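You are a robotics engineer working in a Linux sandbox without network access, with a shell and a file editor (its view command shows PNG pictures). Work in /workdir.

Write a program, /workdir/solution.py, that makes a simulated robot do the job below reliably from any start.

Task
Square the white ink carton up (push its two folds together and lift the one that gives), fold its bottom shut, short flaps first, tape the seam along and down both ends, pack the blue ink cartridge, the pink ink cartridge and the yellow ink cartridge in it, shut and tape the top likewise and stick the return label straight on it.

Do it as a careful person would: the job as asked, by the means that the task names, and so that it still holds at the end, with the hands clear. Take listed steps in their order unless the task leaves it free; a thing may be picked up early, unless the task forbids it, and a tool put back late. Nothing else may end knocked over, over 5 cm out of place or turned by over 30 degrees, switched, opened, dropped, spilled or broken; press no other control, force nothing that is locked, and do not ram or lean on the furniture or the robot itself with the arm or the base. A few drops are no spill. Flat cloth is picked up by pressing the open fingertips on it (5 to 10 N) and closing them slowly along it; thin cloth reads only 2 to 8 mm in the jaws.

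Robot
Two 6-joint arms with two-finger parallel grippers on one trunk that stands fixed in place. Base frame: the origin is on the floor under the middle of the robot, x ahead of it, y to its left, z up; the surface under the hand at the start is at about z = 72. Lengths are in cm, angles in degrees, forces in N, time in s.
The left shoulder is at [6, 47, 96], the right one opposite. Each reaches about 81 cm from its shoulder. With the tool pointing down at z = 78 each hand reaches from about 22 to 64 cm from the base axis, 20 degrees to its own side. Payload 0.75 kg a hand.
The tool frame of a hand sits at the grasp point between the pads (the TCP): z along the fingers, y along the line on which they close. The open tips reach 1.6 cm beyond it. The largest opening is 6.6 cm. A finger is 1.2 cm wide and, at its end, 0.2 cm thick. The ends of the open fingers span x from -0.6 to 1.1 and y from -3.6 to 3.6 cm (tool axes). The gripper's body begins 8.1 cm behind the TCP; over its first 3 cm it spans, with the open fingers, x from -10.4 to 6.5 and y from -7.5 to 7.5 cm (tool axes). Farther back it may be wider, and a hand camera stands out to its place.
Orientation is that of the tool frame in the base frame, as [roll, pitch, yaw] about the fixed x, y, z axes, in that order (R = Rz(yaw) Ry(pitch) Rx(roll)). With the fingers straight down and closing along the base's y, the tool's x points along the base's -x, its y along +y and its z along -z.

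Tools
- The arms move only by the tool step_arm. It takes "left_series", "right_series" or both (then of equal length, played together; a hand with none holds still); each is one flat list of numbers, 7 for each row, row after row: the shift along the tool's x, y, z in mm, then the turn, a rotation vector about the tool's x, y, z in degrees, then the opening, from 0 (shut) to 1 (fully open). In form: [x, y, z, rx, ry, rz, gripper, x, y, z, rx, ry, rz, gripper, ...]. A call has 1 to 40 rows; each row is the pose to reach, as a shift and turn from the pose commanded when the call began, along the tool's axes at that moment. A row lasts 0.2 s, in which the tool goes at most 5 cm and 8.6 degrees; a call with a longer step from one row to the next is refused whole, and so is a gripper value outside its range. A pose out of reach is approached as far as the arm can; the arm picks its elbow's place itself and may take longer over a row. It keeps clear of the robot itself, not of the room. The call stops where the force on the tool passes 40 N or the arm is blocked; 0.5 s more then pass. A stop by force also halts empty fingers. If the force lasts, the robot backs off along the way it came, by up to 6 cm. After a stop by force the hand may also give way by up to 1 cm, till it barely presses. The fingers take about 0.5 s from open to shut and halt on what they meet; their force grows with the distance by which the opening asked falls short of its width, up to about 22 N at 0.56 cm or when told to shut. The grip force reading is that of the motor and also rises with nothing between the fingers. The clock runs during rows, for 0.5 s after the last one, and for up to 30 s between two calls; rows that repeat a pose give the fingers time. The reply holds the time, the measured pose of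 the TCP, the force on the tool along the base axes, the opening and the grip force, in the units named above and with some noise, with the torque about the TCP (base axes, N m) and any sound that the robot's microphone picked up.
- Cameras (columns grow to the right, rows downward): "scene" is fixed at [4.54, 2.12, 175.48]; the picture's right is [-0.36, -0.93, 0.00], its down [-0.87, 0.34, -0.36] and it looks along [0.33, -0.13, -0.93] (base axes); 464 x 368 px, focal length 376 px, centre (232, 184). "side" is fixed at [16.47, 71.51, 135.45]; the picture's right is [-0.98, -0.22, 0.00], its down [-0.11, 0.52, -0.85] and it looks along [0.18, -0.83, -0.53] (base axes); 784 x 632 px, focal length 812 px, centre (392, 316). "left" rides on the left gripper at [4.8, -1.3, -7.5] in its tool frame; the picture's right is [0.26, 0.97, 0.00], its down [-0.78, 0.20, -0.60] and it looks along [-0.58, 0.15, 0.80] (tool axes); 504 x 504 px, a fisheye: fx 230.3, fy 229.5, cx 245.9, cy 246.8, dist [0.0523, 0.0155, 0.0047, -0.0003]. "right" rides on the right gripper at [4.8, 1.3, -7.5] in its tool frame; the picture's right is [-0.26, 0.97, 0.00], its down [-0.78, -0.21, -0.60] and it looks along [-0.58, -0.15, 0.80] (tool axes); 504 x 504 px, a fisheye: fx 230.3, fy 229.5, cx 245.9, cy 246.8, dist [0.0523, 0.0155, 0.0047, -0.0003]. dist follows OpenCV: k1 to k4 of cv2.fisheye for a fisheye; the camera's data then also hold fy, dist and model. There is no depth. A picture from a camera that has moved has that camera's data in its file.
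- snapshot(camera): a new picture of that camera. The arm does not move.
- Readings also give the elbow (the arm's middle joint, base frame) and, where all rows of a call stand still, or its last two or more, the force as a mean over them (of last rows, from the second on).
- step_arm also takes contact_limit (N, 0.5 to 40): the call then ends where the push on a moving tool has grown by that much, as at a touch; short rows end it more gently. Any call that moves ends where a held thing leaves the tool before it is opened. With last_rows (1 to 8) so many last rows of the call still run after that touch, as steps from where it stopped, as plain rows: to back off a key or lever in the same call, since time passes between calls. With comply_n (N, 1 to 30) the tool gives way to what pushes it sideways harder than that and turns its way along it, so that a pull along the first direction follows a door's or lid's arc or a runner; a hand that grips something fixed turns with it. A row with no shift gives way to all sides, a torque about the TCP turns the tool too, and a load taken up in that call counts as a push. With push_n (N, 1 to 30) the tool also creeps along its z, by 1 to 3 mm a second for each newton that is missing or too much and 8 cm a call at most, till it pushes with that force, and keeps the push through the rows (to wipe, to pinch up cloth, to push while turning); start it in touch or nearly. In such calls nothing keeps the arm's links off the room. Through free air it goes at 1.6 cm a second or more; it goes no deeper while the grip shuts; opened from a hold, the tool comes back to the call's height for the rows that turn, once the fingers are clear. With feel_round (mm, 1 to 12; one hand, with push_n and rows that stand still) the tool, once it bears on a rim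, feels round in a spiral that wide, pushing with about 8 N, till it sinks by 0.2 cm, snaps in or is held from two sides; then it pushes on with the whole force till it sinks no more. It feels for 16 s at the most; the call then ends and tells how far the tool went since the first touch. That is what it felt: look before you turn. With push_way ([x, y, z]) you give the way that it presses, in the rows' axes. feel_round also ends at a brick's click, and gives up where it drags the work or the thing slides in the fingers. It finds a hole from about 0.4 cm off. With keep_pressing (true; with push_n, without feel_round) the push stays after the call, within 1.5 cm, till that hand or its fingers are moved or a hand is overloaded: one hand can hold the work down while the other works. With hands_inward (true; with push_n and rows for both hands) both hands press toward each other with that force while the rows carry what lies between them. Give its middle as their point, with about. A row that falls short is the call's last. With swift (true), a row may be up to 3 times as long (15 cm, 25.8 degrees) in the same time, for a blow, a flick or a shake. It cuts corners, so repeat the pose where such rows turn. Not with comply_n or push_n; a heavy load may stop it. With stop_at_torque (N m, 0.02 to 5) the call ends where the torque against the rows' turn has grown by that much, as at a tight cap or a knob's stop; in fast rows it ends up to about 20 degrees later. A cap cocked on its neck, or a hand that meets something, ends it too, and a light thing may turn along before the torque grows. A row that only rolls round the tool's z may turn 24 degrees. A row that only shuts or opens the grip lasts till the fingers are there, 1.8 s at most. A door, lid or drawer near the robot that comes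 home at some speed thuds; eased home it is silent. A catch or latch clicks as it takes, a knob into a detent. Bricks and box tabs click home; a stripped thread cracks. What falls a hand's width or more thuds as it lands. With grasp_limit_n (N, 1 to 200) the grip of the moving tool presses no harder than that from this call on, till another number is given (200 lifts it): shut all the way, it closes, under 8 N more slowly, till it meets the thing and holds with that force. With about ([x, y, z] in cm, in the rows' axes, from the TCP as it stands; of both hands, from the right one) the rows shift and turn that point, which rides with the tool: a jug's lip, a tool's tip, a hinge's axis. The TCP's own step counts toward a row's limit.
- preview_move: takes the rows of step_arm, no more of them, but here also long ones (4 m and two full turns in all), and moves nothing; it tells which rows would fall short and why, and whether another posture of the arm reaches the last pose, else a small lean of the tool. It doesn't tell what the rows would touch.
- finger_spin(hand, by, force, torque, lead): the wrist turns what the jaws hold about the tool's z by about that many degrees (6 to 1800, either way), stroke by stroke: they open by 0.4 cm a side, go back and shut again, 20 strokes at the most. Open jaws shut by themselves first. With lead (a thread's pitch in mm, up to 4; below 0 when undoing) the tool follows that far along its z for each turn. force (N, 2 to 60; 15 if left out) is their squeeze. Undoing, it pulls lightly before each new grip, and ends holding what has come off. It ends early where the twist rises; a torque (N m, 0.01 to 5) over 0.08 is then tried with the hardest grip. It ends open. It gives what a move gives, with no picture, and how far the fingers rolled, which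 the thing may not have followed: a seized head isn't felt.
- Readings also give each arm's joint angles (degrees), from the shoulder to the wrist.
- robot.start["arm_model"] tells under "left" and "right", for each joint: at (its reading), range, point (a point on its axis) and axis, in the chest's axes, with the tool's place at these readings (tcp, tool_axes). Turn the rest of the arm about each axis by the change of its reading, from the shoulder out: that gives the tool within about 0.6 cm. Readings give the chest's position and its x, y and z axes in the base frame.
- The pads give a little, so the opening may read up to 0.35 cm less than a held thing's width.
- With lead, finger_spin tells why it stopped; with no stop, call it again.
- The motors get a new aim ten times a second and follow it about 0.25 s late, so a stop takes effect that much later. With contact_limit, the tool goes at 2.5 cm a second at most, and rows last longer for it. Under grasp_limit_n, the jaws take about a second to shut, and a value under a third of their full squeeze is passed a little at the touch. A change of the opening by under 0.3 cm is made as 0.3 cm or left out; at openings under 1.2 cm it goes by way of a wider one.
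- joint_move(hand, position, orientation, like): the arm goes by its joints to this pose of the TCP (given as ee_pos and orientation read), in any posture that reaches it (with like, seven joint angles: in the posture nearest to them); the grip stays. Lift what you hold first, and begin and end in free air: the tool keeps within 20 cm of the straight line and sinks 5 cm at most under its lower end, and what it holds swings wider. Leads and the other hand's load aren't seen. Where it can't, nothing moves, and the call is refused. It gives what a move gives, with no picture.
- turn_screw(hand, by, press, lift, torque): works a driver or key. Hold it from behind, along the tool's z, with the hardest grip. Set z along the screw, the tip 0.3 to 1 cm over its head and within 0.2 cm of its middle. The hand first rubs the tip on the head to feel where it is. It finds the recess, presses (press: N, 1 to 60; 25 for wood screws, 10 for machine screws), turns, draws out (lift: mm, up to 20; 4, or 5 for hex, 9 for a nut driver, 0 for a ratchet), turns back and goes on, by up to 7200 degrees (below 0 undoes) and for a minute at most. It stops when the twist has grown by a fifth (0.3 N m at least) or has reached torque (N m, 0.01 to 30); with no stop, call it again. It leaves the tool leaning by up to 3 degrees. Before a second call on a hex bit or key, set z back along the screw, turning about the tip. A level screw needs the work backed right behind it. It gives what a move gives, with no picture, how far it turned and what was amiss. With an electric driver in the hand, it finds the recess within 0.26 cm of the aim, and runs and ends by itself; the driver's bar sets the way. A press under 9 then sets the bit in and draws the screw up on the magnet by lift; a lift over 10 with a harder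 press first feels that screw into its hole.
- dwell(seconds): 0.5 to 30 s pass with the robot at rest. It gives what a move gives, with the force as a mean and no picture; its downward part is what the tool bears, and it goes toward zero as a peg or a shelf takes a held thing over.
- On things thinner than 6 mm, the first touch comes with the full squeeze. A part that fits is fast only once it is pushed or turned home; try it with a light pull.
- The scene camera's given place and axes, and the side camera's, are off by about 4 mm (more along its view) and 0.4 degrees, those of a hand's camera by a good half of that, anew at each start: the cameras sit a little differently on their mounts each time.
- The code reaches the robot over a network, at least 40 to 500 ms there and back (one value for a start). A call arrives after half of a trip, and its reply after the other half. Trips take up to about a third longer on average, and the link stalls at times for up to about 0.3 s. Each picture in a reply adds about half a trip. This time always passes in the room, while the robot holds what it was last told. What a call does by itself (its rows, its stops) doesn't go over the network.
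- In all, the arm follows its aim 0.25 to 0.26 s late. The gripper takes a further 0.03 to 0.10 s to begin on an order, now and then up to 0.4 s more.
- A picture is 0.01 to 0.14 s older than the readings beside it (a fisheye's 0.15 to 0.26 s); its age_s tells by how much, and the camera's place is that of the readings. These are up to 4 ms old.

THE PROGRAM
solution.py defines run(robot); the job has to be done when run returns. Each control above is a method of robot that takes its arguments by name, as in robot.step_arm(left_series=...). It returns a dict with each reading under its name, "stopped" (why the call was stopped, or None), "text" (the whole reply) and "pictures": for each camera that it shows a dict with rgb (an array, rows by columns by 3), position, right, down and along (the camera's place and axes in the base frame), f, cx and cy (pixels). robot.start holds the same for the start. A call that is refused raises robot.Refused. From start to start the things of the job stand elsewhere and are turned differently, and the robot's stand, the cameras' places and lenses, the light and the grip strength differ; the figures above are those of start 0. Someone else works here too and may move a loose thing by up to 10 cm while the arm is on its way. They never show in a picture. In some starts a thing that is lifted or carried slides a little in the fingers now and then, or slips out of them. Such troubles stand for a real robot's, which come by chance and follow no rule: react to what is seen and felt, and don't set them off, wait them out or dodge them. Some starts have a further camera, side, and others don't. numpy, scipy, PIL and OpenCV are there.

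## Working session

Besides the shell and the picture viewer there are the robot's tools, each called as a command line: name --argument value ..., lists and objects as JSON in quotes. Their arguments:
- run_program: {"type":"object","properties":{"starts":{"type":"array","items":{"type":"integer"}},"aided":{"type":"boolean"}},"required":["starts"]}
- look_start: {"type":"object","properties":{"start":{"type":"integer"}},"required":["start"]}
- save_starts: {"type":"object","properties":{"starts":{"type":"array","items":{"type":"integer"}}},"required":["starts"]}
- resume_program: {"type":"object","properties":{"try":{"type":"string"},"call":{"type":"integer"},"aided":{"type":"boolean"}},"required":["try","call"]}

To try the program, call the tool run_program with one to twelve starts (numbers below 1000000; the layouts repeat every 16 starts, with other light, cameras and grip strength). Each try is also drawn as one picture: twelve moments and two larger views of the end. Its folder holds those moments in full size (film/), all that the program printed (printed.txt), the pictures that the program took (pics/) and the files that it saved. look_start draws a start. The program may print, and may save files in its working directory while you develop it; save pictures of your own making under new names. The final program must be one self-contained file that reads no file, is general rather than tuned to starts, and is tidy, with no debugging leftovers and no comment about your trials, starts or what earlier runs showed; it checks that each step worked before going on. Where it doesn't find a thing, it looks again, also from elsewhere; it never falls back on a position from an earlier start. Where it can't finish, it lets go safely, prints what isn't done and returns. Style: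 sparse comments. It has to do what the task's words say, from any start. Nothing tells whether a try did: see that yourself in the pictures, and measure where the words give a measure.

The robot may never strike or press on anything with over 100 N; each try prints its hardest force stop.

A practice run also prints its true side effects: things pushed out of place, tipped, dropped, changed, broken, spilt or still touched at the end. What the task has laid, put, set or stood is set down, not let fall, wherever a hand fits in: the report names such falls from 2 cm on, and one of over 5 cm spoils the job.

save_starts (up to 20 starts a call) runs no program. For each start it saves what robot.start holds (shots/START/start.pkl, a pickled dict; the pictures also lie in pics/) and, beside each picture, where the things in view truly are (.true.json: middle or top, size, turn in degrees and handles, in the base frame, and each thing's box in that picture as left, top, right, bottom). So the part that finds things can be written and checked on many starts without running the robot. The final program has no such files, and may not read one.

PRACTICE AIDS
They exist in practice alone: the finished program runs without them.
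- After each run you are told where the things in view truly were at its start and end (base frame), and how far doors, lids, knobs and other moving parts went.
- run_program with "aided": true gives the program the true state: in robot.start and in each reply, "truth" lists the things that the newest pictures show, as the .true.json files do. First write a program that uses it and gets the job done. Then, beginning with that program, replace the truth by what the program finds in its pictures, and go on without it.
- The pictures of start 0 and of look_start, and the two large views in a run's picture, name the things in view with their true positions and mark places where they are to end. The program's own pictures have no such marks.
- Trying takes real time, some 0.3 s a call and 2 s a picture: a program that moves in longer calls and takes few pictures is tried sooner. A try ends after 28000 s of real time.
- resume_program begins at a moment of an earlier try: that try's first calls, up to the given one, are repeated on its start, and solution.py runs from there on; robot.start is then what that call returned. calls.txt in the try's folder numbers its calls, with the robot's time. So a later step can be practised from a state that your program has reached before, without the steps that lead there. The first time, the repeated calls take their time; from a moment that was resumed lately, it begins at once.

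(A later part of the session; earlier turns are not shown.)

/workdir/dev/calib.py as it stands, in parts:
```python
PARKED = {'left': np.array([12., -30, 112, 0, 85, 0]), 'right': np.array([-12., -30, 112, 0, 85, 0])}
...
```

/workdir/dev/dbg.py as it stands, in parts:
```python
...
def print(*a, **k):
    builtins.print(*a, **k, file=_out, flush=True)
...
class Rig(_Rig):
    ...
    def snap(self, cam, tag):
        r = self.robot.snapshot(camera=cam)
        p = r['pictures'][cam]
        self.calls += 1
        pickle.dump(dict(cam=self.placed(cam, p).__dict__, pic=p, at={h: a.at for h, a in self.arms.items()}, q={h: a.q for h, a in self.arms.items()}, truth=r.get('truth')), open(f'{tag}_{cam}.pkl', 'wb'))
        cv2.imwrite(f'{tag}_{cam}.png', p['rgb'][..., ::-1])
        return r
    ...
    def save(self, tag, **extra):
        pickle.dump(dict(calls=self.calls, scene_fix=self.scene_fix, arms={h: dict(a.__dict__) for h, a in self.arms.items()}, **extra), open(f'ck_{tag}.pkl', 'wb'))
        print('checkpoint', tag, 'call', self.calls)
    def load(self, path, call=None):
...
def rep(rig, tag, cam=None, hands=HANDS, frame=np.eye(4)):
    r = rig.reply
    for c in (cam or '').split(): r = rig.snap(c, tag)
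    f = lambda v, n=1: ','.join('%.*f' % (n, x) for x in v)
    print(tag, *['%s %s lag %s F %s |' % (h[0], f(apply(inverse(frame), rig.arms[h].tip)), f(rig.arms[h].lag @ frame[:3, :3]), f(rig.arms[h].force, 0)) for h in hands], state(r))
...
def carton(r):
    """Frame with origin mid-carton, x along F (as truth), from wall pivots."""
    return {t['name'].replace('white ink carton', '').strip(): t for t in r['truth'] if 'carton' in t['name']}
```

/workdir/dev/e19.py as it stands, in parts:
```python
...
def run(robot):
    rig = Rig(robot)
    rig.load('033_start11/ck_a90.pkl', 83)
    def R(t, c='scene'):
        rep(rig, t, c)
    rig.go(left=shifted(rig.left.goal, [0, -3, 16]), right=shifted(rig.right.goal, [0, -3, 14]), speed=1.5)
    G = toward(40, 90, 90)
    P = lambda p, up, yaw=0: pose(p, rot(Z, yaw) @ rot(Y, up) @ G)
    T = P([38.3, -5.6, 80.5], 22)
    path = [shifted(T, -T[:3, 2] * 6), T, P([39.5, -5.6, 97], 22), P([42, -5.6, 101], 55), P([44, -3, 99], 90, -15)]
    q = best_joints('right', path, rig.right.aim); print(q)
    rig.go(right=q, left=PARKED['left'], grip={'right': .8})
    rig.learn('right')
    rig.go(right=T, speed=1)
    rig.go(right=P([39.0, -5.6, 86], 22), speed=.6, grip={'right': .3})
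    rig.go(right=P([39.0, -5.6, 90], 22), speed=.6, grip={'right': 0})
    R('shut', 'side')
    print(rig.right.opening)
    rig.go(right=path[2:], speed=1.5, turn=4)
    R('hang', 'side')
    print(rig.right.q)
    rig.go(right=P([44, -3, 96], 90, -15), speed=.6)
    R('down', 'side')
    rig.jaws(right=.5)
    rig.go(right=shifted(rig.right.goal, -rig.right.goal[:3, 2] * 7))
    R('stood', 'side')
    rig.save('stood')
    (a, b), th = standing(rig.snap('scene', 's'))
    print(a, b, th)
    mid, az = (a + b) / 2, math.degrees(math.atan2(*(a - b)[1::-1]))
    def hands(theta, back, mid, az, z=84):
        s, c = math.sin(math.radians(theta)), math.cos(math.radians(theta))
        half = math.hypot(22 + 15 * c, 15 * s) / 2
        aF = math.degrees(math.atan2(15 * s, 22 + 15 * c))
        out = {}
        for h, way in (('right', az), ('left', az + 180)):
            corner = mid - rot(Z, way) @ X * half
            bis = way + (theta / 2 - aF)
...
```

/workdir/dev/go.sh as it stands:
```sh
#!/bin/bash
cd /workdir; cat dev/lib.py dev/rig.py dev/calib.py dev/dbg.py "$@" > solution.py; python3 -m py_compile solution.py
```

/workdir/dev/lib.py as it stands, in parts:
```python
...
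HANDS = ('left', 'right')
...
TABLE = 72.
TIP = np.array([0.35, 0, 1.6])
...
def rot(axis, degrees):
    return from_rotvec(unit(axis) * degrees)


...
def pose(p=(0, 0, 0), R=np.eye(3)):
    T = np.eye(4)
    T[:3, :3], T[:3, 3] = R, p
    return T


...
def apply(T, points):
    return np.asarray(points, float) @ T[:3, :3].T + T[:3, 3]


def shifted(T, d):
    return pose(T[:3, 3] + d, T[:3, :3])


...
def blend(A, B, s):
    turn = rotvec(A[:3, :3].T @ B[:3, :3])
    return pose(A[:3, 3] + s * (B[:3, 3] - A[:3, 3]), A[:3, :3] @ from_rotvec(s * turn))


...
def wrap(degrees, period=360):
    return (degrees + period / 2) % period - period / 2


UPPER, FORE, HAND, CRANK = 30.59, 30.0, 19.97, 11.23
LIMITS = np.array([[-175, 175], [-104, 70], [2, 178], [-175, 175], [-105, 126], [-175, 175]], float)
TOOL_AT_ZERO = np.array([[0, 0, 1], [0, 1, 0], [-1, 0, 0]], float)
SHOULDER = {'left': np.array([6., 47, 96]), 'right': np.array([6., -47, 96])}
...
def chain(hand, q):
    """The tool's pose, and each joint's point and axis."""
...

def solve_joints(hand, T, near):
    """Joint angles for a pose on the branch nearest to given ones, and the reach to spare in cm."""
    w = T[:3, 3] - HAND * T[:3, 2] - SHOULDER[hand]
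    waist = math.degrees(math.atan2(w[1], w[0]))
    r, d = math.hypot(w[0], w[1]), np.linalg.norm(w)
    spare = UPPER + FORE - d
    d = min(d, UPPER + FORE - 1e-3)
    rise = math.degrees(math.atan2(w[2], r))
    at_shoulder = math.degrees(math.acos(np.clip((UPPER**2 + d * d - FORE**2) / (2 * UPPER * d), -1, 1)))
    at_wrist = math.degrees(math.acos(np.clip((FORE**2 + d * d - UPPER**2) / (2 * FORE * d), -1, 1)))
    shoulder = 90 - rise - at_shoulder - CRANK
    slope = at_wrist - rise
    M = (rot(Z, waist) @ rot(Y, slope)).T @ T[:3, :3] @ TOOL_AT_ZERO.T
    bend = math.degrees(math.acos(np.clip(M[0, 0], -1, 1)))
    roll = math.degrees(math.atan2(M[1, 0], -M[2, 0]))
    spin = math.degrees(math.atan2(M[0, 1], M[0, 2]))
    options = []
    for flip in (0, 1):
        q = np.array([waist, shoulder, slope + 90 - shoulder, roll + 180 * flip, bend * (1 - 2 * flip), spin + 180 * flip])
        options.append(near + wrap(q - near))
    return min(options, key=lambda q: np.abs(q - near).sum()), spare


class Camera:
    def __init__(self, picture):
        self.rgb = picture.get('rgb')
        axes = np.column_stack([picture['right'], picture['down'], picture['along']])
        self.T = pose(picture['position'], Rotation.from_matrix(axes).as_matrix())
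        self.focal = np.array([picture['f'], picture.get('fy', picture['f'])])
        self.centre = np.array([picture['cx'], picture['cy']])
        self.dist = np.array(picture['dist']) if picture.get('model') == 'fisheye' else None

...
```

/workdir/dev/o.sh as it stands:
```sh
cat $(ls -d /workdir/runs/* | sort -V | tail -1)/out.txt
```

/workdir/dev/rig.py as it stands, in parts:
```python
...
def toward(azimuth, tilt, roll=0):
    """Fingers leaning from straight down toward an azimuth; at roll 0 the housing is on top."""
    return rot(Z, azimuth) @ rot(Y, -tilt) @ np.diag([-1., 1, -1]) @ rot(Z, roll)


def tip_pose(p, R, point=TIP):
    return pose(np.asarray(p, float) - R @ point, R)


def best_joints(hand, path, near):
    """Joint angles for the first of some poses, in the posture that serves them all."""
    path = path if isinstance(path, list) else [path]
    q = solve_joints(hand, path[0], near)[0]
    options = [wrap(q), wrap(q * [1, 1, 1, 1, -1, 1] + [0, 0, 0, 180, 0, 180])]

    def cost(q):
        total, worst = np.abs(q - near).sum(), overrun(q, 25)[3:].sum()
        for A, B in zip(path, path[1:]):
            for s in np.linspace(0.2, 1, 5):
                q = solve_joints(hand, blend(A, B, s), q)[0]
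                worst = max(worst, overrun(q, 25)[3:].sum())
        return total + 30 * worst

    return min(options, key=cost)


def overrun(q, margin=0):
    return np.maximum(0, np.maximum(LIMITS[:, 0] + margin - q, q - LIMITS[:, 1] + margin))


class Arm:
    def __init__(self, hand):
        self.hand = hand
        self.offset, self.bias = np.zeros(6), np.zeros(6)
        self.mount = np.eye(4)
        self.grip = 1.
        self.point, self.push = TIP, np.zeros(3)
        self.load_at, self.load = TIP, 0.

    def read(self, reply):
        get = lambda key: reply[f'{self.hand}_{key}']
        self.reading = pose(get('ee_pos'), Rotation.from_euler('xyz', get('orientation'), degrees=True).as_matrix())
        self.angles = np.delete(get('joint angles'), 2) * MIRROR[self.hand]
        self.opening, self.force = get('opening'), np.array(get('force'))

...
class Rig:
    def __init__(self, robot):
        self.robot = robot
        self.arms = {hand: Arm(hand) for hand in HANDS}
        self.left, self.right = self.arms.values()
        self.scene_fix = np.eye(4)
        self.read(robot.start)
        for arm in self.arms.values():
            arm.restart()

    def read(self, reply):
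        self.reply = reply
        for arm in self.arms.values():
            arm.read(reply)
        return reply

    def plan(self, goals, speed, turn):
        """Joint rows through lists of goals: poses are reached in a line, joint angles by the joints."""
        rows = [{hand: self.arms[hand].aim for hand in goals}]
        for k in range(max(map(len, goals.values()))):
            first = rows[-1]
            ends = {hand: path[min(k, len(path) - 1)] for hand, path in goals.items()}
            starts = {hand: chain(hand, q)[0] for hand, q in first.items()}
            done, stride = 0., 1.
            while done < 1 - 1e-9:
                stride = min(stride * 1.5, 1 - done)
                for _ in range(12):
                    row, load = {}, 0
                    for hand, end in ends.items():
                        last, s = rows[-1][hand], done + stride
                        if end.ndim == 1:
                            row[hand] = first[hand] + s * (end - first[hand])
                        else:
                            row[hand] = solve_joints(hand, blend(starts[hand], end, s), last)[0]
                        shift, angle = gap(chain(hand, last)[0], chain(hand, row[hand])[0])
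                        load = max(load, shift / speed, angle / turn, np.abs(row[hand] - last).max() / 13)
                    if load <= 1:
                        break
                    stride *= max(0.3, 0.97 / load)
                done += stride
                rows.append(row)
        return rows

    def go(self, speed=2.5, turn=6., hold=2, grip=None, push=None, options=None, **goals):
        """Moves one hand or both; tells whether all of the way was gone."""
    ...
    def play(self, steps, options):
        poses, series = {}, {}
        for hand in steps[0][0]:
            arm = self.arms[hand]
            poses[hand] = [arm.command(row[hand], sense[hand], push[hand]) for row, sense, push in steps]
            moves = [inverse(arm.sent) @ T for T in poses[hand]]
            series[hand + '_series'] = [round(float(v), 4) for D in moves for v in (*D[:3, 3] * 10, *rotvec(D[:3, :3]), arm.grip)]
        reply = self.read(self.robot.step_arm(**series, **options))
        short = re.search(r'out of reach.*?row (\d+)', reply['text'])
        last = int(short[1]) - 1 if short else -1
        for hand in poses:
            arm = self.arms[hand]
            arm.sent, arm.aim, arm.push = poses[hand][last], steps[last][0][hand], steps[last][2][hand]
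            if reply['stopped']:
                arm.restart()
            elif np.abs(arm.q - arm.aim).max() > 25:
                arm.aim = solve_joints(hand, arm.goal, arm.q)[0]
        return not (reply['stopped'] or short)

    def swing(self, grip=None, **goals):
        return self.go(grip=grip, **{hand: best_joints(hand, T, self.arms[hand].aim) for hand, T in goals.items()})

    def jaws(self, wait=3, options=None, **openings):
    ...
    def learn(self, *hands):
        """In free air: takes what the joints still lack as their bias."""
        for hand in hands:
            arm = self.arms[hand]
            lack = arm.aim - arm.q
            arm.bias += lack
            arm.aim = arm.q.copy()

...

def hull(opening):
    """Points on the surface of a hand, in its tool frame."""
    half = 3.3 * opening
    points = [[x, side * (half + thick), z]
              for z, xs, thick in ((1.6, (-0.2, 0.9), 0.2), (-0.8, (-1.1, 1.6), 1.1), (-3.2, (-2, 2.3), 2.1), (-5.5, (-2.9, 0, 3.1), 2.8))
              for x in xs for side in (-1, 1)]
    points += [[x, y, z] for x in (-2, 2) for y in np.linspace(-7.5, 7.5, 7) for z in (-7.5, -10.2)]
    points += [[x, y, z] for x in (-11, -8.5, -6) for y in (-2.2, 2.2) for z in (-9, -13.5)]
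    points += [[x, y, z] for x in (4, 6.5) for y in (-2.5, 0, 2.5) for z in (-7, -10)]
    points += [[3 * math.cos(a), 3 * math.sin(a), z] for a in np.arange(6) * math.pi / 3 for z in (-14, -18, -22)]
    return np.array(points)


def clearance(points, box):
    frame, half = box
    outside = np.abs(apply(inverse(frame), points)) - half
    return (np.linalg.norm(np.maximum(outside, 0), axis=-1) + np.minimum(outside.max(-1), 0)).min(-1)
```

View /workdir/v/a.png

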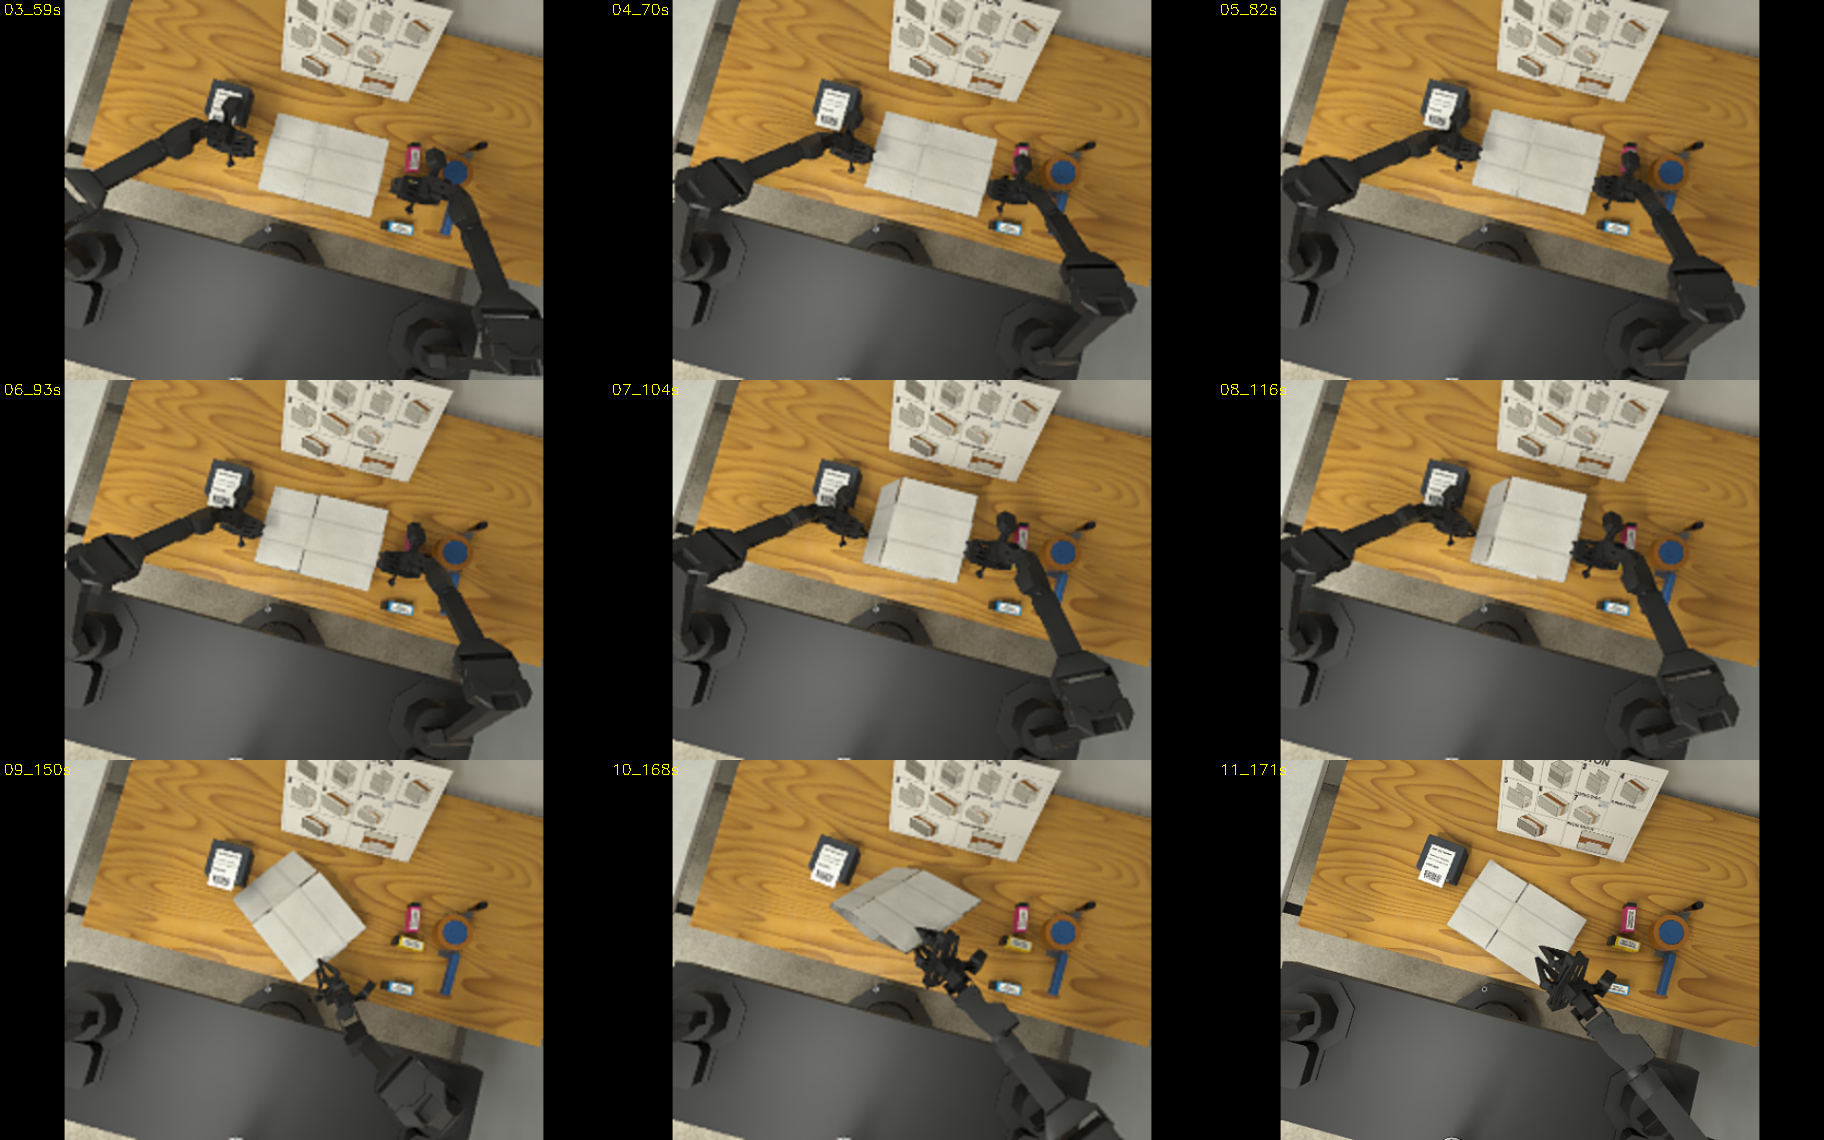

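```bash
cd /workdir; python3 - <<'E'
import re
s=open('dev/rig.py').read()
s=s.replace('''    def swing(self, grip=None, **goals):
        return self.go(grip=grip, **{hand: best_joints(hand, T, self.arms[hand].aim) for hand, T in goals.items()})
''','''    def swing(self, grip=None, speed=3.5, **goals):
        """Goes by the joints, round what is in the way, to joint angles, a pose or the first of some poses."""
        ends = {hand: g if np.shape(g) == (6,) else best_joints(hand, g, self.arms[hand].aim) for hand, g in goals.items()}
        paths = {}
        for hand, end in ends.items():
            other = self.arms[HANDS[hand == 'left']]
            boxes = [*FURNITURE, *self.boxes.values()]
            for q in (other.aim, ends.get(other.hand, other.aim)):
                boxes += [(chain(other.hand, q)[0] @ frame, half) for frame, half in HAND_BOXES]
            paths[hand] = route(self.arms[hand], end, boxes)
        if max(map(len, paths.values())) == 1:
            return self.go(grip=grip, speed=speed, turn=7.5, **paths)
        return self.go(grip=grip, speed=speed, turn=7.5, **{hand: path if len(path) > 1 else list(np.linspace(self.arms[hand].aim, path[0], 4)[1:])
                                                            for hand, path in paths.items()})
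''')
s=s.replace("        self.scene_fix = np.eye(4)\n","        self.scene_fix = np.eye(4)\n        self.boxes = {}\n")
s=s.replace("        self.load_at, self.load = TIP, 0.\n","        self.load_at, self.load = TIP, 0.\n        self.cargo = np.zeros((0, 3))\n")
s=s.rstrip('\n')+'''


def span(low, high, frame=np.eye(4)):
    low, high = np.asarray(low, float), np.asarray(high, float)
    return frame @ pose((low + high) / 2), (high - low) / 2


def box_points(box, step=4):
    frame, half = box
    grid = np.meshgrid(*[np.linspace(-h, h, 1 + math.ceil(2 * h / step)) for h in half])
    points = np.stack(grid, -1).reshape(-1, 3)
    return apply(frame, points[(np.abs(points) > half - 1e-6).any(1)])


FURNITURE = [span([-35, -70, 76.5], [15, 70, 83.5]), span([0, -150, 0], [150, 150, TABLE])]
HAND_BOXES = [span([-2, -4, -7], [2.5, 4, 1.6]), span([-11, -7.5, -14], [6.5, 7.5, -7]), span([-3, -3, -25], [3, 3, -14])]


def bodies(hand, Q, points):
    """Where points of a hand, and its forearm, are at many sets of joint angles."""
    Q = np.atleast_2d(Q)
    turned = lambda axes, *angles: Rotation.from_euler(axes, np.column_stack(angles), degrees=True).as_matrix()
    elbow = SHOULDER[hand] + turned('ZY', Q[:, 0], Q[:, 1] + CRANK)[..., 2] * UPPER
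    fore = turned('ZY', Q[:, 0], Q[:, 1] + Q[:, 2] - 90)
    tool = fore @ turned('XYX', *Q[:, 3:].T) @ TOOL_AT_ZERO
    tcp = elbow + fore[..., 0] * FORE + tool[..., 2] * HAND
    sleeve = np.array([[x, y, z] for x in (12, 18, 24, 30) for y in (-2.5, 2.5) for z in (-2.5, 2.5)])
    return np.concatenate([points @ tool.transpose(0, 2, 1) + tcp[:, None], sleeve @ fore.transpose(0, 2, 1) + elbow[:, None]], 1)


def route(arm, end, boxes, margin=2.5):
    """Joint angles by way of which an arm gets to others with the most room."""
    start, points = arm.aim, np.vstack([hull(arm.grip), arm.cargo])
    room = lambda P: np.array([clearance(P, box) for box in boxes])
    rims = bodies(arm.hand, [start, end], points)
    at_rims = room(rims)

    def lack(path):
        Q = np.vstack([np.linspace(a, b, 2 + int(np.abs(b - a).max() / 5)) for a, b in zip([start, *path], path)])
        P = bodies(arm.hand, Q, points)
        away = np.linalg.norm(P[:, None] - rims, axis=-1).max(-1)
        needed = np.minimum(margin, (at_rims[:, None] - 0.3 + 0.1 * away).min(-1))
        return (needed - room(P)).max()

    random = np.random.default_rng(0)
    best, least = [end], lack([end])
    for reach in (8, 16, 28, 45):
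        vias = start + (end - start) * random.uniform([0, 0.5], [0.5, 1], (50, 2))[..., None]
        vias += reach * (random.normal(size=(50, 2, 6)) * [0.5, 0.4, 0.5, 0.3, 0.6, 0.3] + [0, -0.8, 0, 0, 0, 0])
        paths = [[*np.clip(via, LIMITS[:, 0] + 8, LIMITS[:, 1] - 8), end] for via in vias]
        for path in sorted(paths, key=lambda path: np.abs(np.diff([start, *path], axis=0)).max(1).sum()):
            if least <= 0:
                return best
            if (found := lack(path)) < least:
                best, least = path, found
    print('  !! no route', arm.hand, least)
    return best
'''
open('dev/rig.py','w').write(s)
s=open('dev/dbg.py').read()
s+='''
def true_boxes(rig, r):
    rig.boxes['leaflet'] = span([64, -26, 72], [85, 18, 98])
    for t in r['truth']:
        if t['name'].endswith('cartridge') or t['name'] in ('label feeder', 'blue tape gun'):
            rig.boxes[t['name']] = (pose(t['centre'], rot(Z, t['yaw'])), np.array(t['size']) / 2)
'''
open('dev/dbg.py','w').write(s)
E
cat > /tmp/s1.py <<'E'
exec(open('/workdir/dev/lib.py').read()+open('/workdir/dev/rig.py').read())
np.set_printoptions(precision=0, suppress=True, linewidth=200)
res=[]
for az in (-20,0,20,30,40,50,60):
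  for roll in (90,-90):
    for yaw in (-40,-20,0,20):
      for endp in ([44,-3],[40,-8]):
        G = toward(az, 90, roll)
        P = lambda p, up, yaw=0: pose(p, rot(Z, yaw) @ rot(Y, up) @ G)
        T = P([36.3, -5.6, 80.5], 22)
        path = [shifted(T, -T[:3, 2] * 6), T, P([37.5, -5.6, 97], 22), P([40, -5.6, 101], 55, yaw/2), P([*endp, 99], 90, yaw)]
        q = best_joints('right', path, np.array([50,20,100,0,50,0.]))
        Q=[q]; sp=[]
        for A,B in zip(path,path[1:]):
            for s in np.linspace(.1,1,10):
                q,s_=solve_joints('right',blend(A,B,s),q); Q.append(q); sp.append(s_)
        Q=np.array(Q)
        res.append((overrun(Q,15).max()+max(0,25-np.abs(Q[:,4]).min())+10*max(0,2-min(sp)),az,roll,yaw,endp,Q[0],Q[-1],np.abs(Q[:,4]).min().round(),round(min(sp),1)))
res.sort(key=lambda r:r[0])
for r in res[:25]: print(*r)
E
python3 /tmp/s1.py
```

```text
0.0 0 -90 -40 [40, -8] [ 81.  41. 103. -83.  67.  51.] [49. 34. 53.  0. 93. -1.] 63.0 4.0
0.0 0 -90 -20 [40, -8] [ 81.  41. 103. -83.  67.  51.] [ 49.  34.  53.   0.  93. -21.] 63.0 4.0
0.0 0 -90 0 [40, -8] [ 81.  41. 103. -83.  67.  51.] [ 49.  34.  53.   0.  93. -41.] 60.0 4.0
0.0 0 -90 20 [40, -8] [ 81.  41. 103. -83.  67.  51.] [ 49.  34.  53.   0.  93. -61.] 56.0 4.0
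0.0 20 -90 -40 [44, -3] [  77.   35.  123. -115.   58.   76.] [49. 33. 57.  0. 70. -1.] 42.0 4.9
0.0 20 -90 -40 [40, -8] [  77.   35.  123. -115.   58.   76.] [49. 19. 80.  0. 61. -1.] 42.0 10.7
0.0 20 -90 -20 [44, -3] [  77.   35.  123. -115.   58.   76.] [ 46.  34.  55.   8.  72. -25.] 38.0 4.4
0.0 20 -90 -20 [40, -8] [  77.   35.  123. -115.   58.   76.] [ 46.  20.  79.   9.  63. -27.] 38.0 10.2
0.0 20 -90 0 [44, -3] [  77.   35.  123. -115.   58.   76.] [ 44.  38.  48.  14.  80. -47.] 33.0 3.2
0.0 20 -90 0 [40, -8] [  77.   35.  123. -115.   58.   76.] [ 43.  23.  74.  15.  70. -50.] 33.0 9.0
0.0 20 -90 20 [40, -8] [  77.   35.  123. -115.   58.   76.] [ 42.  27.  67.  19.  79. -71.] 28.0 7.2
0.0 30 -90 -40 [44, -3] [  72.   34.  130. -135.   59.   89.] [49. 26. 72.  1. 52. -1.] 30.0 8.3
0.0 30 -90 -40 [40, -8] [  72.   34.  130. -135.   59.   89.] [49. 13. 91.  1. 45. -2.] 30.0 14.2
0.0 60 -90 0 [44, -3] [ 46.  40. 135. -16. -75. -69.] [  35.   26.   86. -111.  -50.   86.] 27.0 12.4
0.0 60 -90 0 [40, -8] [ 46.  40. 135. -16. -75. -69.] [  33.   16.  102. -107.  -50.   77.] 27.0 18.2
0.0 60 -90 20 [44, -3] [ 46.  40. 135. -16. -75. -69.] [  32.   37.   67. -117.  -72.   83.] 32.0 7.0
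0.0 60 -90 20 [40, -8] [ 46.  40. 135. -16. -75. -69.] [  30.   25.   87. -115.  -71.   74.] 32.0 12.8
0.2915418742258282 30 -90 -20 [44, -3] [  72.   34.  130. -135.   59.   89.] [ 45.  28.  69.  15.  56. -30.] 25.0 7.6
0.2915418742258282 30 -90 -20 [40, -8] [  72.   34.  130. -135.   59.   89.] [ 44.  15.  89.  17.  50. -34.] 25.0 13.4
6.084043822834104 60 90 0 [44, -3] [ 46.  40. 135. 164.  75. -69.] [35. 26. 86. 69. 50. 86.] 27.0 12.4
6.084043822834104 60 90 0 [40, -8] [ 46.  40. 135. 164.  75. -69.] [ 33.  16. 102.  73.  50.  77.] 27.0 18.2
6.084043822834104 60 90 20 [44, -3] [ 46.  40. 135. 164.  75. -69.] [32. 37. 67. 63. 72. 83.] 32.0 7.0
6.084043822834104 60 90 20 [40, -8] [ 46.  40. 135. 164.  75. -69.] [30. 25. 87. 65. 71. 74.] 32.0 12.8
6.477959889494031 30 -90 0 [44, -3] [  72.   34.  130. -135.   59.   89.] [ 42.  32.  61.  24.  67. -54.] 19.0 5.7
6.477959889494031 30 -90 0 [40, -8] [  72.   34.  130. -135.   59.   89.] [ 40.  19.  83.  26.  60. -59.] 19.0 11.5
```

```bash
cd /workdir; python3 - <<'E'
s=open('dev/e19.py').read()
s=s.replace("G = toward(40, 90, 90)","G = toward(10, 90, -90)\n    true_boxes(rig, rig.snap('scene', 's0'))\n    rig.boxes['carton'] = span([37, -24, 72], [62.5, 13, 81.5])")
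s=s.replace("""    q = best_joints('right', path, rig.right.aim); print(q)
    rig.go(right=q, left=PARKED['left'], grip={'right': .8})
""","""    rig.swing(right=path, left=PARKED['left'], grip={'right': .8})
""")
s=s.replace("[44, -3, 99], 90, -15","[44, -4, 99], 90, -20").replace("[44, -3, 96], 90, -15","[44, -4, 96], 90, -20")
s=s.replace("    mid, az = (a","    rig.boxes['carton'] = span([-8, -17, 0], [8, 17, 25.5], pose((a + b) / 2, rot(Z, -10)))\n    mid, az = (a")
s=s.replace("[0, -3, 16]","[0, -5, 16]")
open('dev/e19.py','w').write(s)
E
dev/go.sh dev/e19.py
```

```text
(no output)
```

resume_program --try "033_start11" --call 83 --aided true

```text
start 11: the program ran to its end; ended at 204 s after 38 calls; force stops 0; side effects: none; picture: runs/037_start11/film.png
truly, at the start (base frame, cm): blue ink cartridge middle [34.3, -34.0, 74.6], turned 3.0 degrees; white ink carton inside top [43.3, 0.0, 79.8], turned -90.0 degrees; pink ink cartridge middle [56.4, -33.7, 74.6], turned -82.0 degrees; yellow ink cartridge middle [47.7, -34.0, 74.6], turned 2.0 degrees; return label middle [55.3, 25.5, 79.5], turned -90.0 degrees; white ink carton left bottom flap middle [39.3, 3.5, 72.8], turned to 0.0 degrees (shut 90.0, open 0.0); white ink carton front bottom flap middle [38.9, 0.0, 72.2], turned to 0.0 degrees (shut 90.0, open 0.0); white ink carton left wall middle [47.8, 3.5, 72.8], turned to 2.0 degrees (shut 90.0, open 0.0); white ink carton right bottom flap middle [39.3, -18.5, 72.4], turned to -0.0 degrees (shut 90.0, open 0.0); white ink carton back bottom flap middle [38.9, -15.0, 73.1], turned to 0.0 degrees (shut 90.0, open 0.0); white ink carton left top flap middle [56.3, 3.5, 72.8], turned to 0.0 degrees (shut 90.0, open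 0.0); white ink carton right wall middle [47.8, -18.5, 72.4], turned to 2.0 degrees (shut 90.0, open 0.0); white ink carton back wall middle [47.8, -15.0, 73.1], turned to 178.0 degrees (shut 90.0, open 0.0); white ink carton front top flap middle [56.7, 0.0, 72.2], turned to 0.0 degrees (shut 90.0, open 0.0); blue tape gun middle [51.2, -47.3, 74.9], turned -2.0 degrees; label feeder middle [57.9, 25.5, 75.7], turned -90.0 degrees
truly, at the end (base frame, cm): white ink carton middle [30.9, 1.8, 84.6], turned -126.0 degrees; blue ink cartridge middle [34.3, -34.0, 74.6], turned 3.0 degrees; white ink carton inside top [37.1, -2.7, 89.1], turned -126.0 degrees; pink ink cartridge middle [56.4, -33.7, 74.6], turned -82.0 degrees; yellow ink cartridge middle [48.2, -34.0, 74.6], turned -1.0 degrees; return label middle [55.3, 25.5, 79.5], turned -90.0 degrees; white ink carton left wall middle [44.0, 6.8, 84.6], turned to 94.3 degrees (shut 90.0, open 0.0); white ink carton right wall middle [30.8, -11.3, 84.6], turned to 94.3 degrees (shut 90.0, open 0.0); white ink carton left bottom flap middle [44.0, 6.8, 93.1], turned to 0.1 degrees (shut 90.0, open 0.0); white ink carton right bottom flap middle [30.8, -11.3, 93.1], turned to 0.0 degrees (shut 90.0, open 0.0); white ink carton right top flap middle [30.8, -11.2, 76.2], turned to 0.4 degrees (shut 90.0, open 0.0); white ink carton left top flap middle [44.1, 6.8, 76.2], turned to -0.6 degrees (shut 90.0, open 0.0); white ink carton back wall middle [43.9, -6.3, 84.6], turned to 85.7 degrees (shut 90.0, open 0.0); white ink carton front bottom flap middle [30.9, 1.8, 93.5], turned to 0.1 degrees (shut 90.0, open 0.0); white ink carton back bottom flap middle [43.9, -6.3, 93.5], turned to 0.4 degrees (shut 90.0,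 open 0.0); white ink carton back top flap middle [43.9, -6.3, 75.8], turned to 0.8 degrees (shut 90.0, open 0.0)
truly, parts that move: white ink carton left bottom flap turns from 90 (shut) to 0 (open) degrees: 0 at the start, 0 to 0.1 on the way, 0.1 at the end; white ink carton front bottom flap turns from 90 (shut) to 0 (open) degrees: 0 at the start, 0 to 0.2 on the way, 0.1 at the end; white ink carton left wall turns from 90 (shut) to 0 (open) degrees: 2 at the start, 2 to 135 on the way, 94.3 at the end; white ink carton right bottom flap turns from 90 (shut) to 0 (open) degrees: -0 at the start, -0 to -0 on the way, 0 at the end; white ink carton back bottom flap turns from 90 (shut) to 0 (open) degrees: 0 at the start, -2.3 to 0.4 on the way, 0.4 at the end; white ink carton left top flap turns from 90 (shut) to 0 (open) degrees: 0 at the start, -0.6 to 0.1 on the way, -0.6 at the end; white ink carton right wall turns from 90 (shut) to 0 (open) degrees: 2 at the start, 2 to 135 on the way, 94.3 at the end; white ink carton back wall turns from 90 (shut) to 0 (open) degrees: 178 at the start, 45 to 178 on the way, 85.7 at the end
```

```bash
cd /workdir; dev/o.sh
```

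```text
  !! near left label feeder -0.4
shut l 29.6,52.1,107.8 lag 0.2,-0.0,0.2 F 1,0,1 | r 40.2,-5.6,89.3 lag 0.3,-0.1,0.1 F 0,0,-1 |  C=[46.4, 0.1, 76.1]/-89/20 bb=-2 ft=2 lt=-1 LW=40
0.23
hang l 29.6,52.1,107.8 lag 0.3,-0.0,0.3 F 2,-0,-1 | r 43.5,-3.5,97.6 lag 0.4,-0.6,-0.2 F 4,6,2 |  C=[33.9, 4.3, 86.7]/-110/89 bb=-1 ft=1 lt=-1 LW=49
[ 48.04  42.12  38.89   3.5   89.26 -21.83]
down l 29.6,52.1,107.8 lag 0.3,-0.0,0.3 F 1,1,0 | r 43.6,-3.5,95.4 lag 0.4,-0.5,-1.0 F -0,0,1 |  C=[33.9, 4.2, 84.7]/-109/90 ft=1 lt=-1 LW=48
stood l 29.6,52.1,107.8 lag 0.3,-0.0,0.3 F 1,-0,0 | r 43.2,-4.7,101.3 lag 0.4,-0.5,-0.0 F 7,7,4 |  C=[34.1, 4.3, 84.6]/-109/90 lt=-1 LW=47
checkpoint stood call 97
[37.68 14.7  72.  ] [ 37.58 -19.33  72.  ] 47.1
pre l 37.3,18.0,83.7 lag 0.0,0.0,0.0 F -2,-0,1 | r 37.7,-22.1,84.2 lag -0.0,-0.0,-0.1 F 1,0,-2 |  C=[34.1, 4.3, 84.6]/-109/90 ft=1 lt=-1 LW=47
t47 l 39.0,11.8,84.1 lag -1.0,-0.9,-0.1 F 0,14,3 | r 38.1,-16.6,84.0 lag -0.8,1.0,-0.0 F -1,-14,4 |  C=[34.4, 4.2, 84.6]/-112/90 bt=2 lt=-1 LW=52
t70 l 39.1,11.7,84.1 lag -1.1,-1.0,-0.1 F -2,16,3 | r 38.3,-16.4,84.0 lag -1.0,1.1,-0.0 F -2,-16,1 |  C=[34.3, 4.1, 84.6]/-113/90 bt=2 lt=-1 LW=55
t90 l 39.8,11.0,84.0 lag -1.8,-1.7,-0.0 F -2,26,6 | r 39.1,-16.0,84.0 lag -1.8,2.0,-0.0 F 6,-25,4 |  C=[34.5, 3.5, 84.6]/-116/90 bt=3 lt=-1 LW=65
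  !! 108 ['stopped in row 4 (left hand): the held thing left the tool; the commanded pose is now the measured one']
t110 l 38.6,7.7,84.4 lag -0.0,-0.0,-0.0 F -0,2,0 | r 37.4,-12.5,84.0 lag -0.0,0.0,0.0 F 0,-0,-0 |  C=[30.7, 0.3, 84.6]/-134/90 bt=1 lt=-1 LW=115
t125 l 38.3,6.0,84.0 lag -0.3,-0.1,-0.0 F 2,1,-2 | r 37.2,-10.9,83.7 lag 0.1,0.3,0.3 F -2,-2,1 |  C=[30.1, -1.0, 84.6]/-138/90 bt=1 lt=-1 LW=129
t135 l 38.5,5.0,84.2 lag -0.6,-0.2,-0.2 F 1,2,-0 | r 37.3,-10.0,83.6 lag 0.0,0.5,0.4 F 0,-4,-1 |  C=[30.3, -1.0, 84.7]/-144/90 bt=1 lt=-1 LW=135
b110 l 38.3,7.6,84.2 lag -0.3,-0.1,-0.2 F 1,0,-0 | r 37.3,-12.3,83.6 lag 0.0,0.1,0.4 F 2,-0,-1 |  C=[30.6, 0.4, 84.6]/-137/90 bt=1 lt=-1 LW=117
b95 l 38.0,9.1,84.0 lag -0.0,-0.1,-0.0 F -2,1,0 | r 37.4,-13.7,83.8 lag -0.1,0.1,0.2 F 1,1,-1 |  C=[30.7, 1.1, 84.6]/-129/90 bt=1 lt=-1 LW=104
b80 l 38.0,10.0,84.2 lag -0.1,0.1,-0.2 F 1,-1,-1 | r 37.3,-14.7,83.9 lag 0.0,-0.0,0.1 F 4,2,-1 |  C=[30.9, 1.8, 84.6]/-126/90 bt=1 lt=-1 LW=94
free l 37.4,14.0,83.9 lag -0.0,0.1,0.1 F -1,0,-2 | r 37.9,-18.7,83.8 lag 0.0,0.0,0.2 F 3,1,-2 |  C=[30.9, 1.8, 84.6]/-126/90 bt=1 lt=-1 LW=94
checkpoint square call 121
```

```bash
cd /workdir; python3 - <<'E'
s=open('dev/lib.py').read()
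a=s.index('def solve_joints'); b=s.index('class Camera')
s=s[:a]+'''def postures(hand, T):
    """Joint angles for poses, with the wrist bent either way, and the reach to spare in cm."""
    w = T[..., :3, 3] - HAND * T[..., :3, 2] - SHOULDER[hand]
    waist, d = np.arctan2(w[..., 1], w[..., 0]), np.linalg.norm(w, axis=-1)
    rise, spare = np.arcsin(w[..., 2] / d), UPPER + FORE - d
    corner = lambda a, b: np.arccos(np.clip((a * a + d * d - b * b) / (2 * a * d), -1, 1))
    shoulder = math.pi / 2 - rise - corner(UPPER, FORE) - math.radians(CRANK)
    slope = corner(FORE, UPPER) - rise
    fore = Rotation.from_euler('ZY', np.column_stack([waist.ravel(), slope.ravel()])).as_matrix()
    M = fore.reshape(*d.shape, 3, 3).swapaxes(-1, -2) @ T[..., :3, :3] @ TOOL_AT_ZERO.T
    q = np.degrees(np.stack([waist, shoulder, slope + math.pi / 2 - shoulder, np.arctan2(M[..., 1, 0], -M[..., 2, 0]),
                             np.arccos(np.clip(M[..., 0, 0], -1, 1)), np.arctan2(M[..., 0, 1], M[..., 0, 2])], -1))
    return np.stack([q, wrap(q * [1, 1, 1, 1, -1, 1] + [0, 0, 0, 180, 0, 180])]), spare


def solve_joints(hand, T, near):
    return min(near + wrap(postures(hand, T)[0] - near), key=lambda q: np.abs(q - near).sum())


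'''+s[b:]
open('dev/lib.py','w').write(s)
s=open('dev/rig.py').read()
a=s.index('def best_joints'); b=s.index('def overrun')
s=s[:a]+'''def strain(hand, paths, near):
    """How badly an arm follows each of some paths of poses, and the joint angles to begin with."""
    Q, spare = postures(hand, paths)
    cost = (overrun(Q, 8) + 0.1 * overrun(Q, 30)).sum(-1).max(-1) / 3 + np.maximum(0, 25 - np.abs(Q[..., 4])).max(-1) / 15
    cost += (3 * np.maximum(0, 1.5 - spare) + 0.1 * np.maximum(0, 5 - spare)).max(-1)
    cost += 20 * (np.abs(np.diff(Q, axis=-2)) > 150).any((-1, -2)) + np.abs(Q[..., 0, :] - near).sum(-1) / 1000
    side = cost.argmin(0)
    return cost.min(0), np.where(side[..., None], Q[1, ..., 0, :], Q[0, ..., 0, :])


def best_joints(hand, path, near):
    """Joint angles for the first of some poses, in the posture that serves them all."""
    path = path if isinstance(path, list) else [path]
    return strain(hand, np.array([blend(A, B, s) for A, B in zip(path, path[1:]) for s in (0, 0.25, 0.5, 0.75)] + path[-1:]), near)[1]


def choose(arm, paths, boxes, opening=0, dislike=0, margin=1.5, skin=None):
    """Which of some paths of poses suits the arm best and leaves the hand most room, and what that one costs."""
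    paths = np.asarray(paths)
    cost = strain(arm.hand, paths, arm.aim)[0] + dislike
    skin = hull(opening, 4) if skin is None else skin
    best, least = 0, math.inf
    for batch in np.array_split(np.argsort(cost), math.ceil(len(cost) / 40)):
        if cost[batch[0]] >= least:
            break
        points = skin @ paths[batch, :, :3, :3].swapaxes(-1, -2) + paths[batch, :, None, :3, 3]
        room = np.min([clearance(points, box) for box in boxes], 0).min(-1)
        total = cost[batch] + np.maximum(0, margin - room) + 3 * np.maximum(0, 0.4 - room)
        if total.min() < least:
            best, least = batch[total.argmin()], total.min()
    return best, least


'''+s[b:]
s=s.replace("solve_joints(hand, blend(starts[hand], end, s), last)[0]","solve_joints(hand, blend(starts[hand], end, s), last)").replace("solve_joints(hand, arm.goal, arm.q)[0]","solve_joints(hand, arm.goal, arm.q)")
a=s.index('def hull'); b=s.index('def clearance')
s=s[:a]+'''def hull(opening, spared=0):
    """Points on the surface of a hand, in its tool frame, save for so many cm of the fingertips."""
    points = [[0.35 + edge * (0.55 + 0.32 * back), side * (3.3 * opening + 0.2 + 0.38 * back), 1.6 - back]
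              for back in np.arange(spared, 7.5, 1.2) for edge in (-1, 0, 1) for side in (-1, 1)]
    return np.vstack([points, *[box_points(box, 2.2) for box in HAND_PARTS]])


'''+s[b:]
s=s.replace("HAND_BOXES = [","HAND_PARTS = [span([-2, -7.5, -10.2], [2, 7.5, -7.5]), span([-11, -2.2, -13.5], [-4, 2.2, -9]), span([4.3, -2.2, -10], [6.5, 2.2, -7]),\n              span([-2, -2, -22], [2, 2, -12])]\nHAND_BOXES = [")
s=s.replace("np.vstack([hull(arm.grip), arm.cargo])","np.vstack([hull(arm.grip)[::2], arm.cargo])")
open('dev/rig.py','w').write(s)
E
grep -n "solve_joints" dev/calib.py dev/dbg.py
cat > /tmp/s2.py <<'E'
exec(open('/workdir/dev/lib.py').read()+open('/workdir/dev/rig.py').read())
import time
np.set_printoptions(precision=0, suppress=True, linewidth=200)
print(len(hull(0)))
ORI=[(a,t,r) for a in range(-180,180,15) for t in (0,10,20,30,45,60) for r in range(-180,180,30) if t or r==0]
RS=np.array([tip_pose([0,0,0],toward(*o)) for o in ORI])
for c,yaw in (([37.4,-2.25],54),([38,-5],90),([38,-12],105),([36,-10],120)):
  C=pose([*c,89.65],rot(Z,yaw))
  for hand,s in (('left',1),('right',-1)):
    arm=Arm(hand); arm.aim=np.array([-40*s,10,100,0,60,0.])
    for r in (4,5.5):
      tips=[apply(C,[s*(11-r*math.sin(math.radians(a))),0,r*math.cos(math.radians(a))]) for a in (-15,45,90,132)]
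      paths=np.array([pose(p) for p in tips])@RS[:,None]
      boxes=[span([-11,7.1,-10],[11,7.5,7.6],C),span([-11,-7.5,-10],[11,-7.1,7.6],C),span([-11,-7.5,-10],[-10.7,7.5,0],C),span([10.7,-7.5,-10],[11,7.5,0],C)]
      t=time.time(); k,cost=choose(arm,paths,boxes,skin=hull(0,1.2)); 
      print(c,yaw,hand,r,ORI[k],round(cost,2),round(time.time()-t,2))
E
python3 /tmp/s2.py
```

```text
230
[37.4, -2.25] 54 left 4 (-90, 10, -150) 1.29 0.21
[37.4, -2.25] 54 left 5.5 (-90, 10, 30) 1.54 0.21
[37.4, -2.25] 54 right 4 (75, 10, 60) 1.07 0.32
[37.4, -2.25] 54 right 5.5 (45, 10, 120) 1.08 0.32
[38, -5] 90 left 4 (-105, 10, -60) 1.1 0.23
[38, -5] 90 left 5.5 (-60, 10, 30) 1.2 0.21
[38, -5] 90 right 4 (-90, 10, -60) 1.0 0.31
[38, -5] 90 right 5.5 (75, 10, 120) 1.15 0.33
[38, -12] 105 left 4 (-30, 20, 120) 1.6 0.16
[38, -12] 105 left 5.5 (-45, 20, 120) 1.77 0.13
[38, -12] 105 right 4 (-75, 10, -60) 0.96 0.34
[38, -12] 105 right 5.5 (90, 10, 120) 1.14 0.35
[36, -10] 120 left 4 (-60, 10, -60) 1.21 0.18
[36, -10] 120 left 5.5 (-75, 10, 120) 1.53 0.19
[36, -10] 120 right 4 (-60, 10, -60) 0.95 0.3
[36, -10] 120 right 5.5 (105, 10, 120) 1.14 0.31
```

```bash
cd /workdir; cat >> dev/dbg.py <<'E'
def box_frame(r, z=89.55):
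    c = carton(r)
    t = c['']
    R = rot(Z, t['yaw'] + 180)
    th = math.radians(c['left wall']['now']) if 'left wall' in c else math.pi / 2
    return pose(np.array([*t['centre'][:2], z]) + R @ [-7.5 * math.cos(th), -7.5 * math.sin(th), 0], R)
ORI = [(a, t, r) for a in range(-180, 180, 15) for t in (0, 10, 20, 30, 45, 60, 75) for r in range(-180, 180, 30) if t or r == 0]
RS = np.array([tip_pose([0, 0, 0], toward(*o)) for o in ORI])
def fixed(arm, tips, boxes, spared=1.2, dislike=0):
    paths = np.array([pose(p) for p in tips]) @ RS[:, None]
    k, cost = choose(arm, paths, boxes, skin=hull(0, spared), dislike=dislike)
    print(arm.hand, 'orientation', ORI[k], round(cost, 2))
    return RS[k]
E
cat > dev/e20.py <<'E'
def run(robot):
    rig = Rig(robot)
    rig.load('037_start11/ck_square.pkl')
    r = rig.snap('scene', 's0')
    true_boxes(rig, r)
    C = box_frame(r); print(C)
    def R(t, c='scene'):
        rep(rig, t, c, frame=C)
    rig.boxes['carton'] = span([-11.5, -8, -18], [11.5, 8, 8], C)
    side = {'left': 1, 'right': -1}
    arc = lambda h, a, r=4.7: apply(C, [side[h] * (10.85 - r * math.sin(math.radians(a))), 0, r * math.cos(math.radians(a))])
    boxes = [span([-11, 7.1, -10], [11, 7.5, 7.6], C), span([-11, -7.5, -10], [11, -7.1, 7.6], C), span([-11, -7.5, -10], [-10.7, 7.5, 0], C), span([10.7, -7.5, -10], [11, 7.5, 0], C)]
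    G = {h: fixed(rig.arms[h], [arc(h, a) for a in (-40, 0, 45, 90, 132)], boxes + [span([-side[h] * 6 - 6, -20, -10], [-side[h] * 6 + 6, 20, 30], C)]) for h in HANDS}
    P = lambda a, r=4.7, up=0: {h: pose(arc(h, a, r) + Z * up) @ G[h] for h in HANDS}
    rig.swing(**{h: [P(-45, 7)[h], P(0)[h], P(132)[h]] for h in HANDS}, grip={'left': 0, 'right': 0})
    rig.learn(*HANDS)
    R('pre', 'side')
    for a in (0, 30, 60, 90):
        rig.go(**P(a), speed=1.2)
        R('a%d' % a)
    rig.go(**P(60, 7), speed=1.2); R('back')
    for a in (90, 110, 132):
        rig.go(**P(a), speed=1.2)
        R('a%d' % a, 'scene side' if a == 132 else 'scene')
    rig.go(**P(90, up=9), speed=1.5); R('up', 'side')
    rig.read(robot.dwell(seconds=10)); R('later')
    rig.save('short')
E
dev/go.sh dev/e20.py
```

```text
(no output)
```

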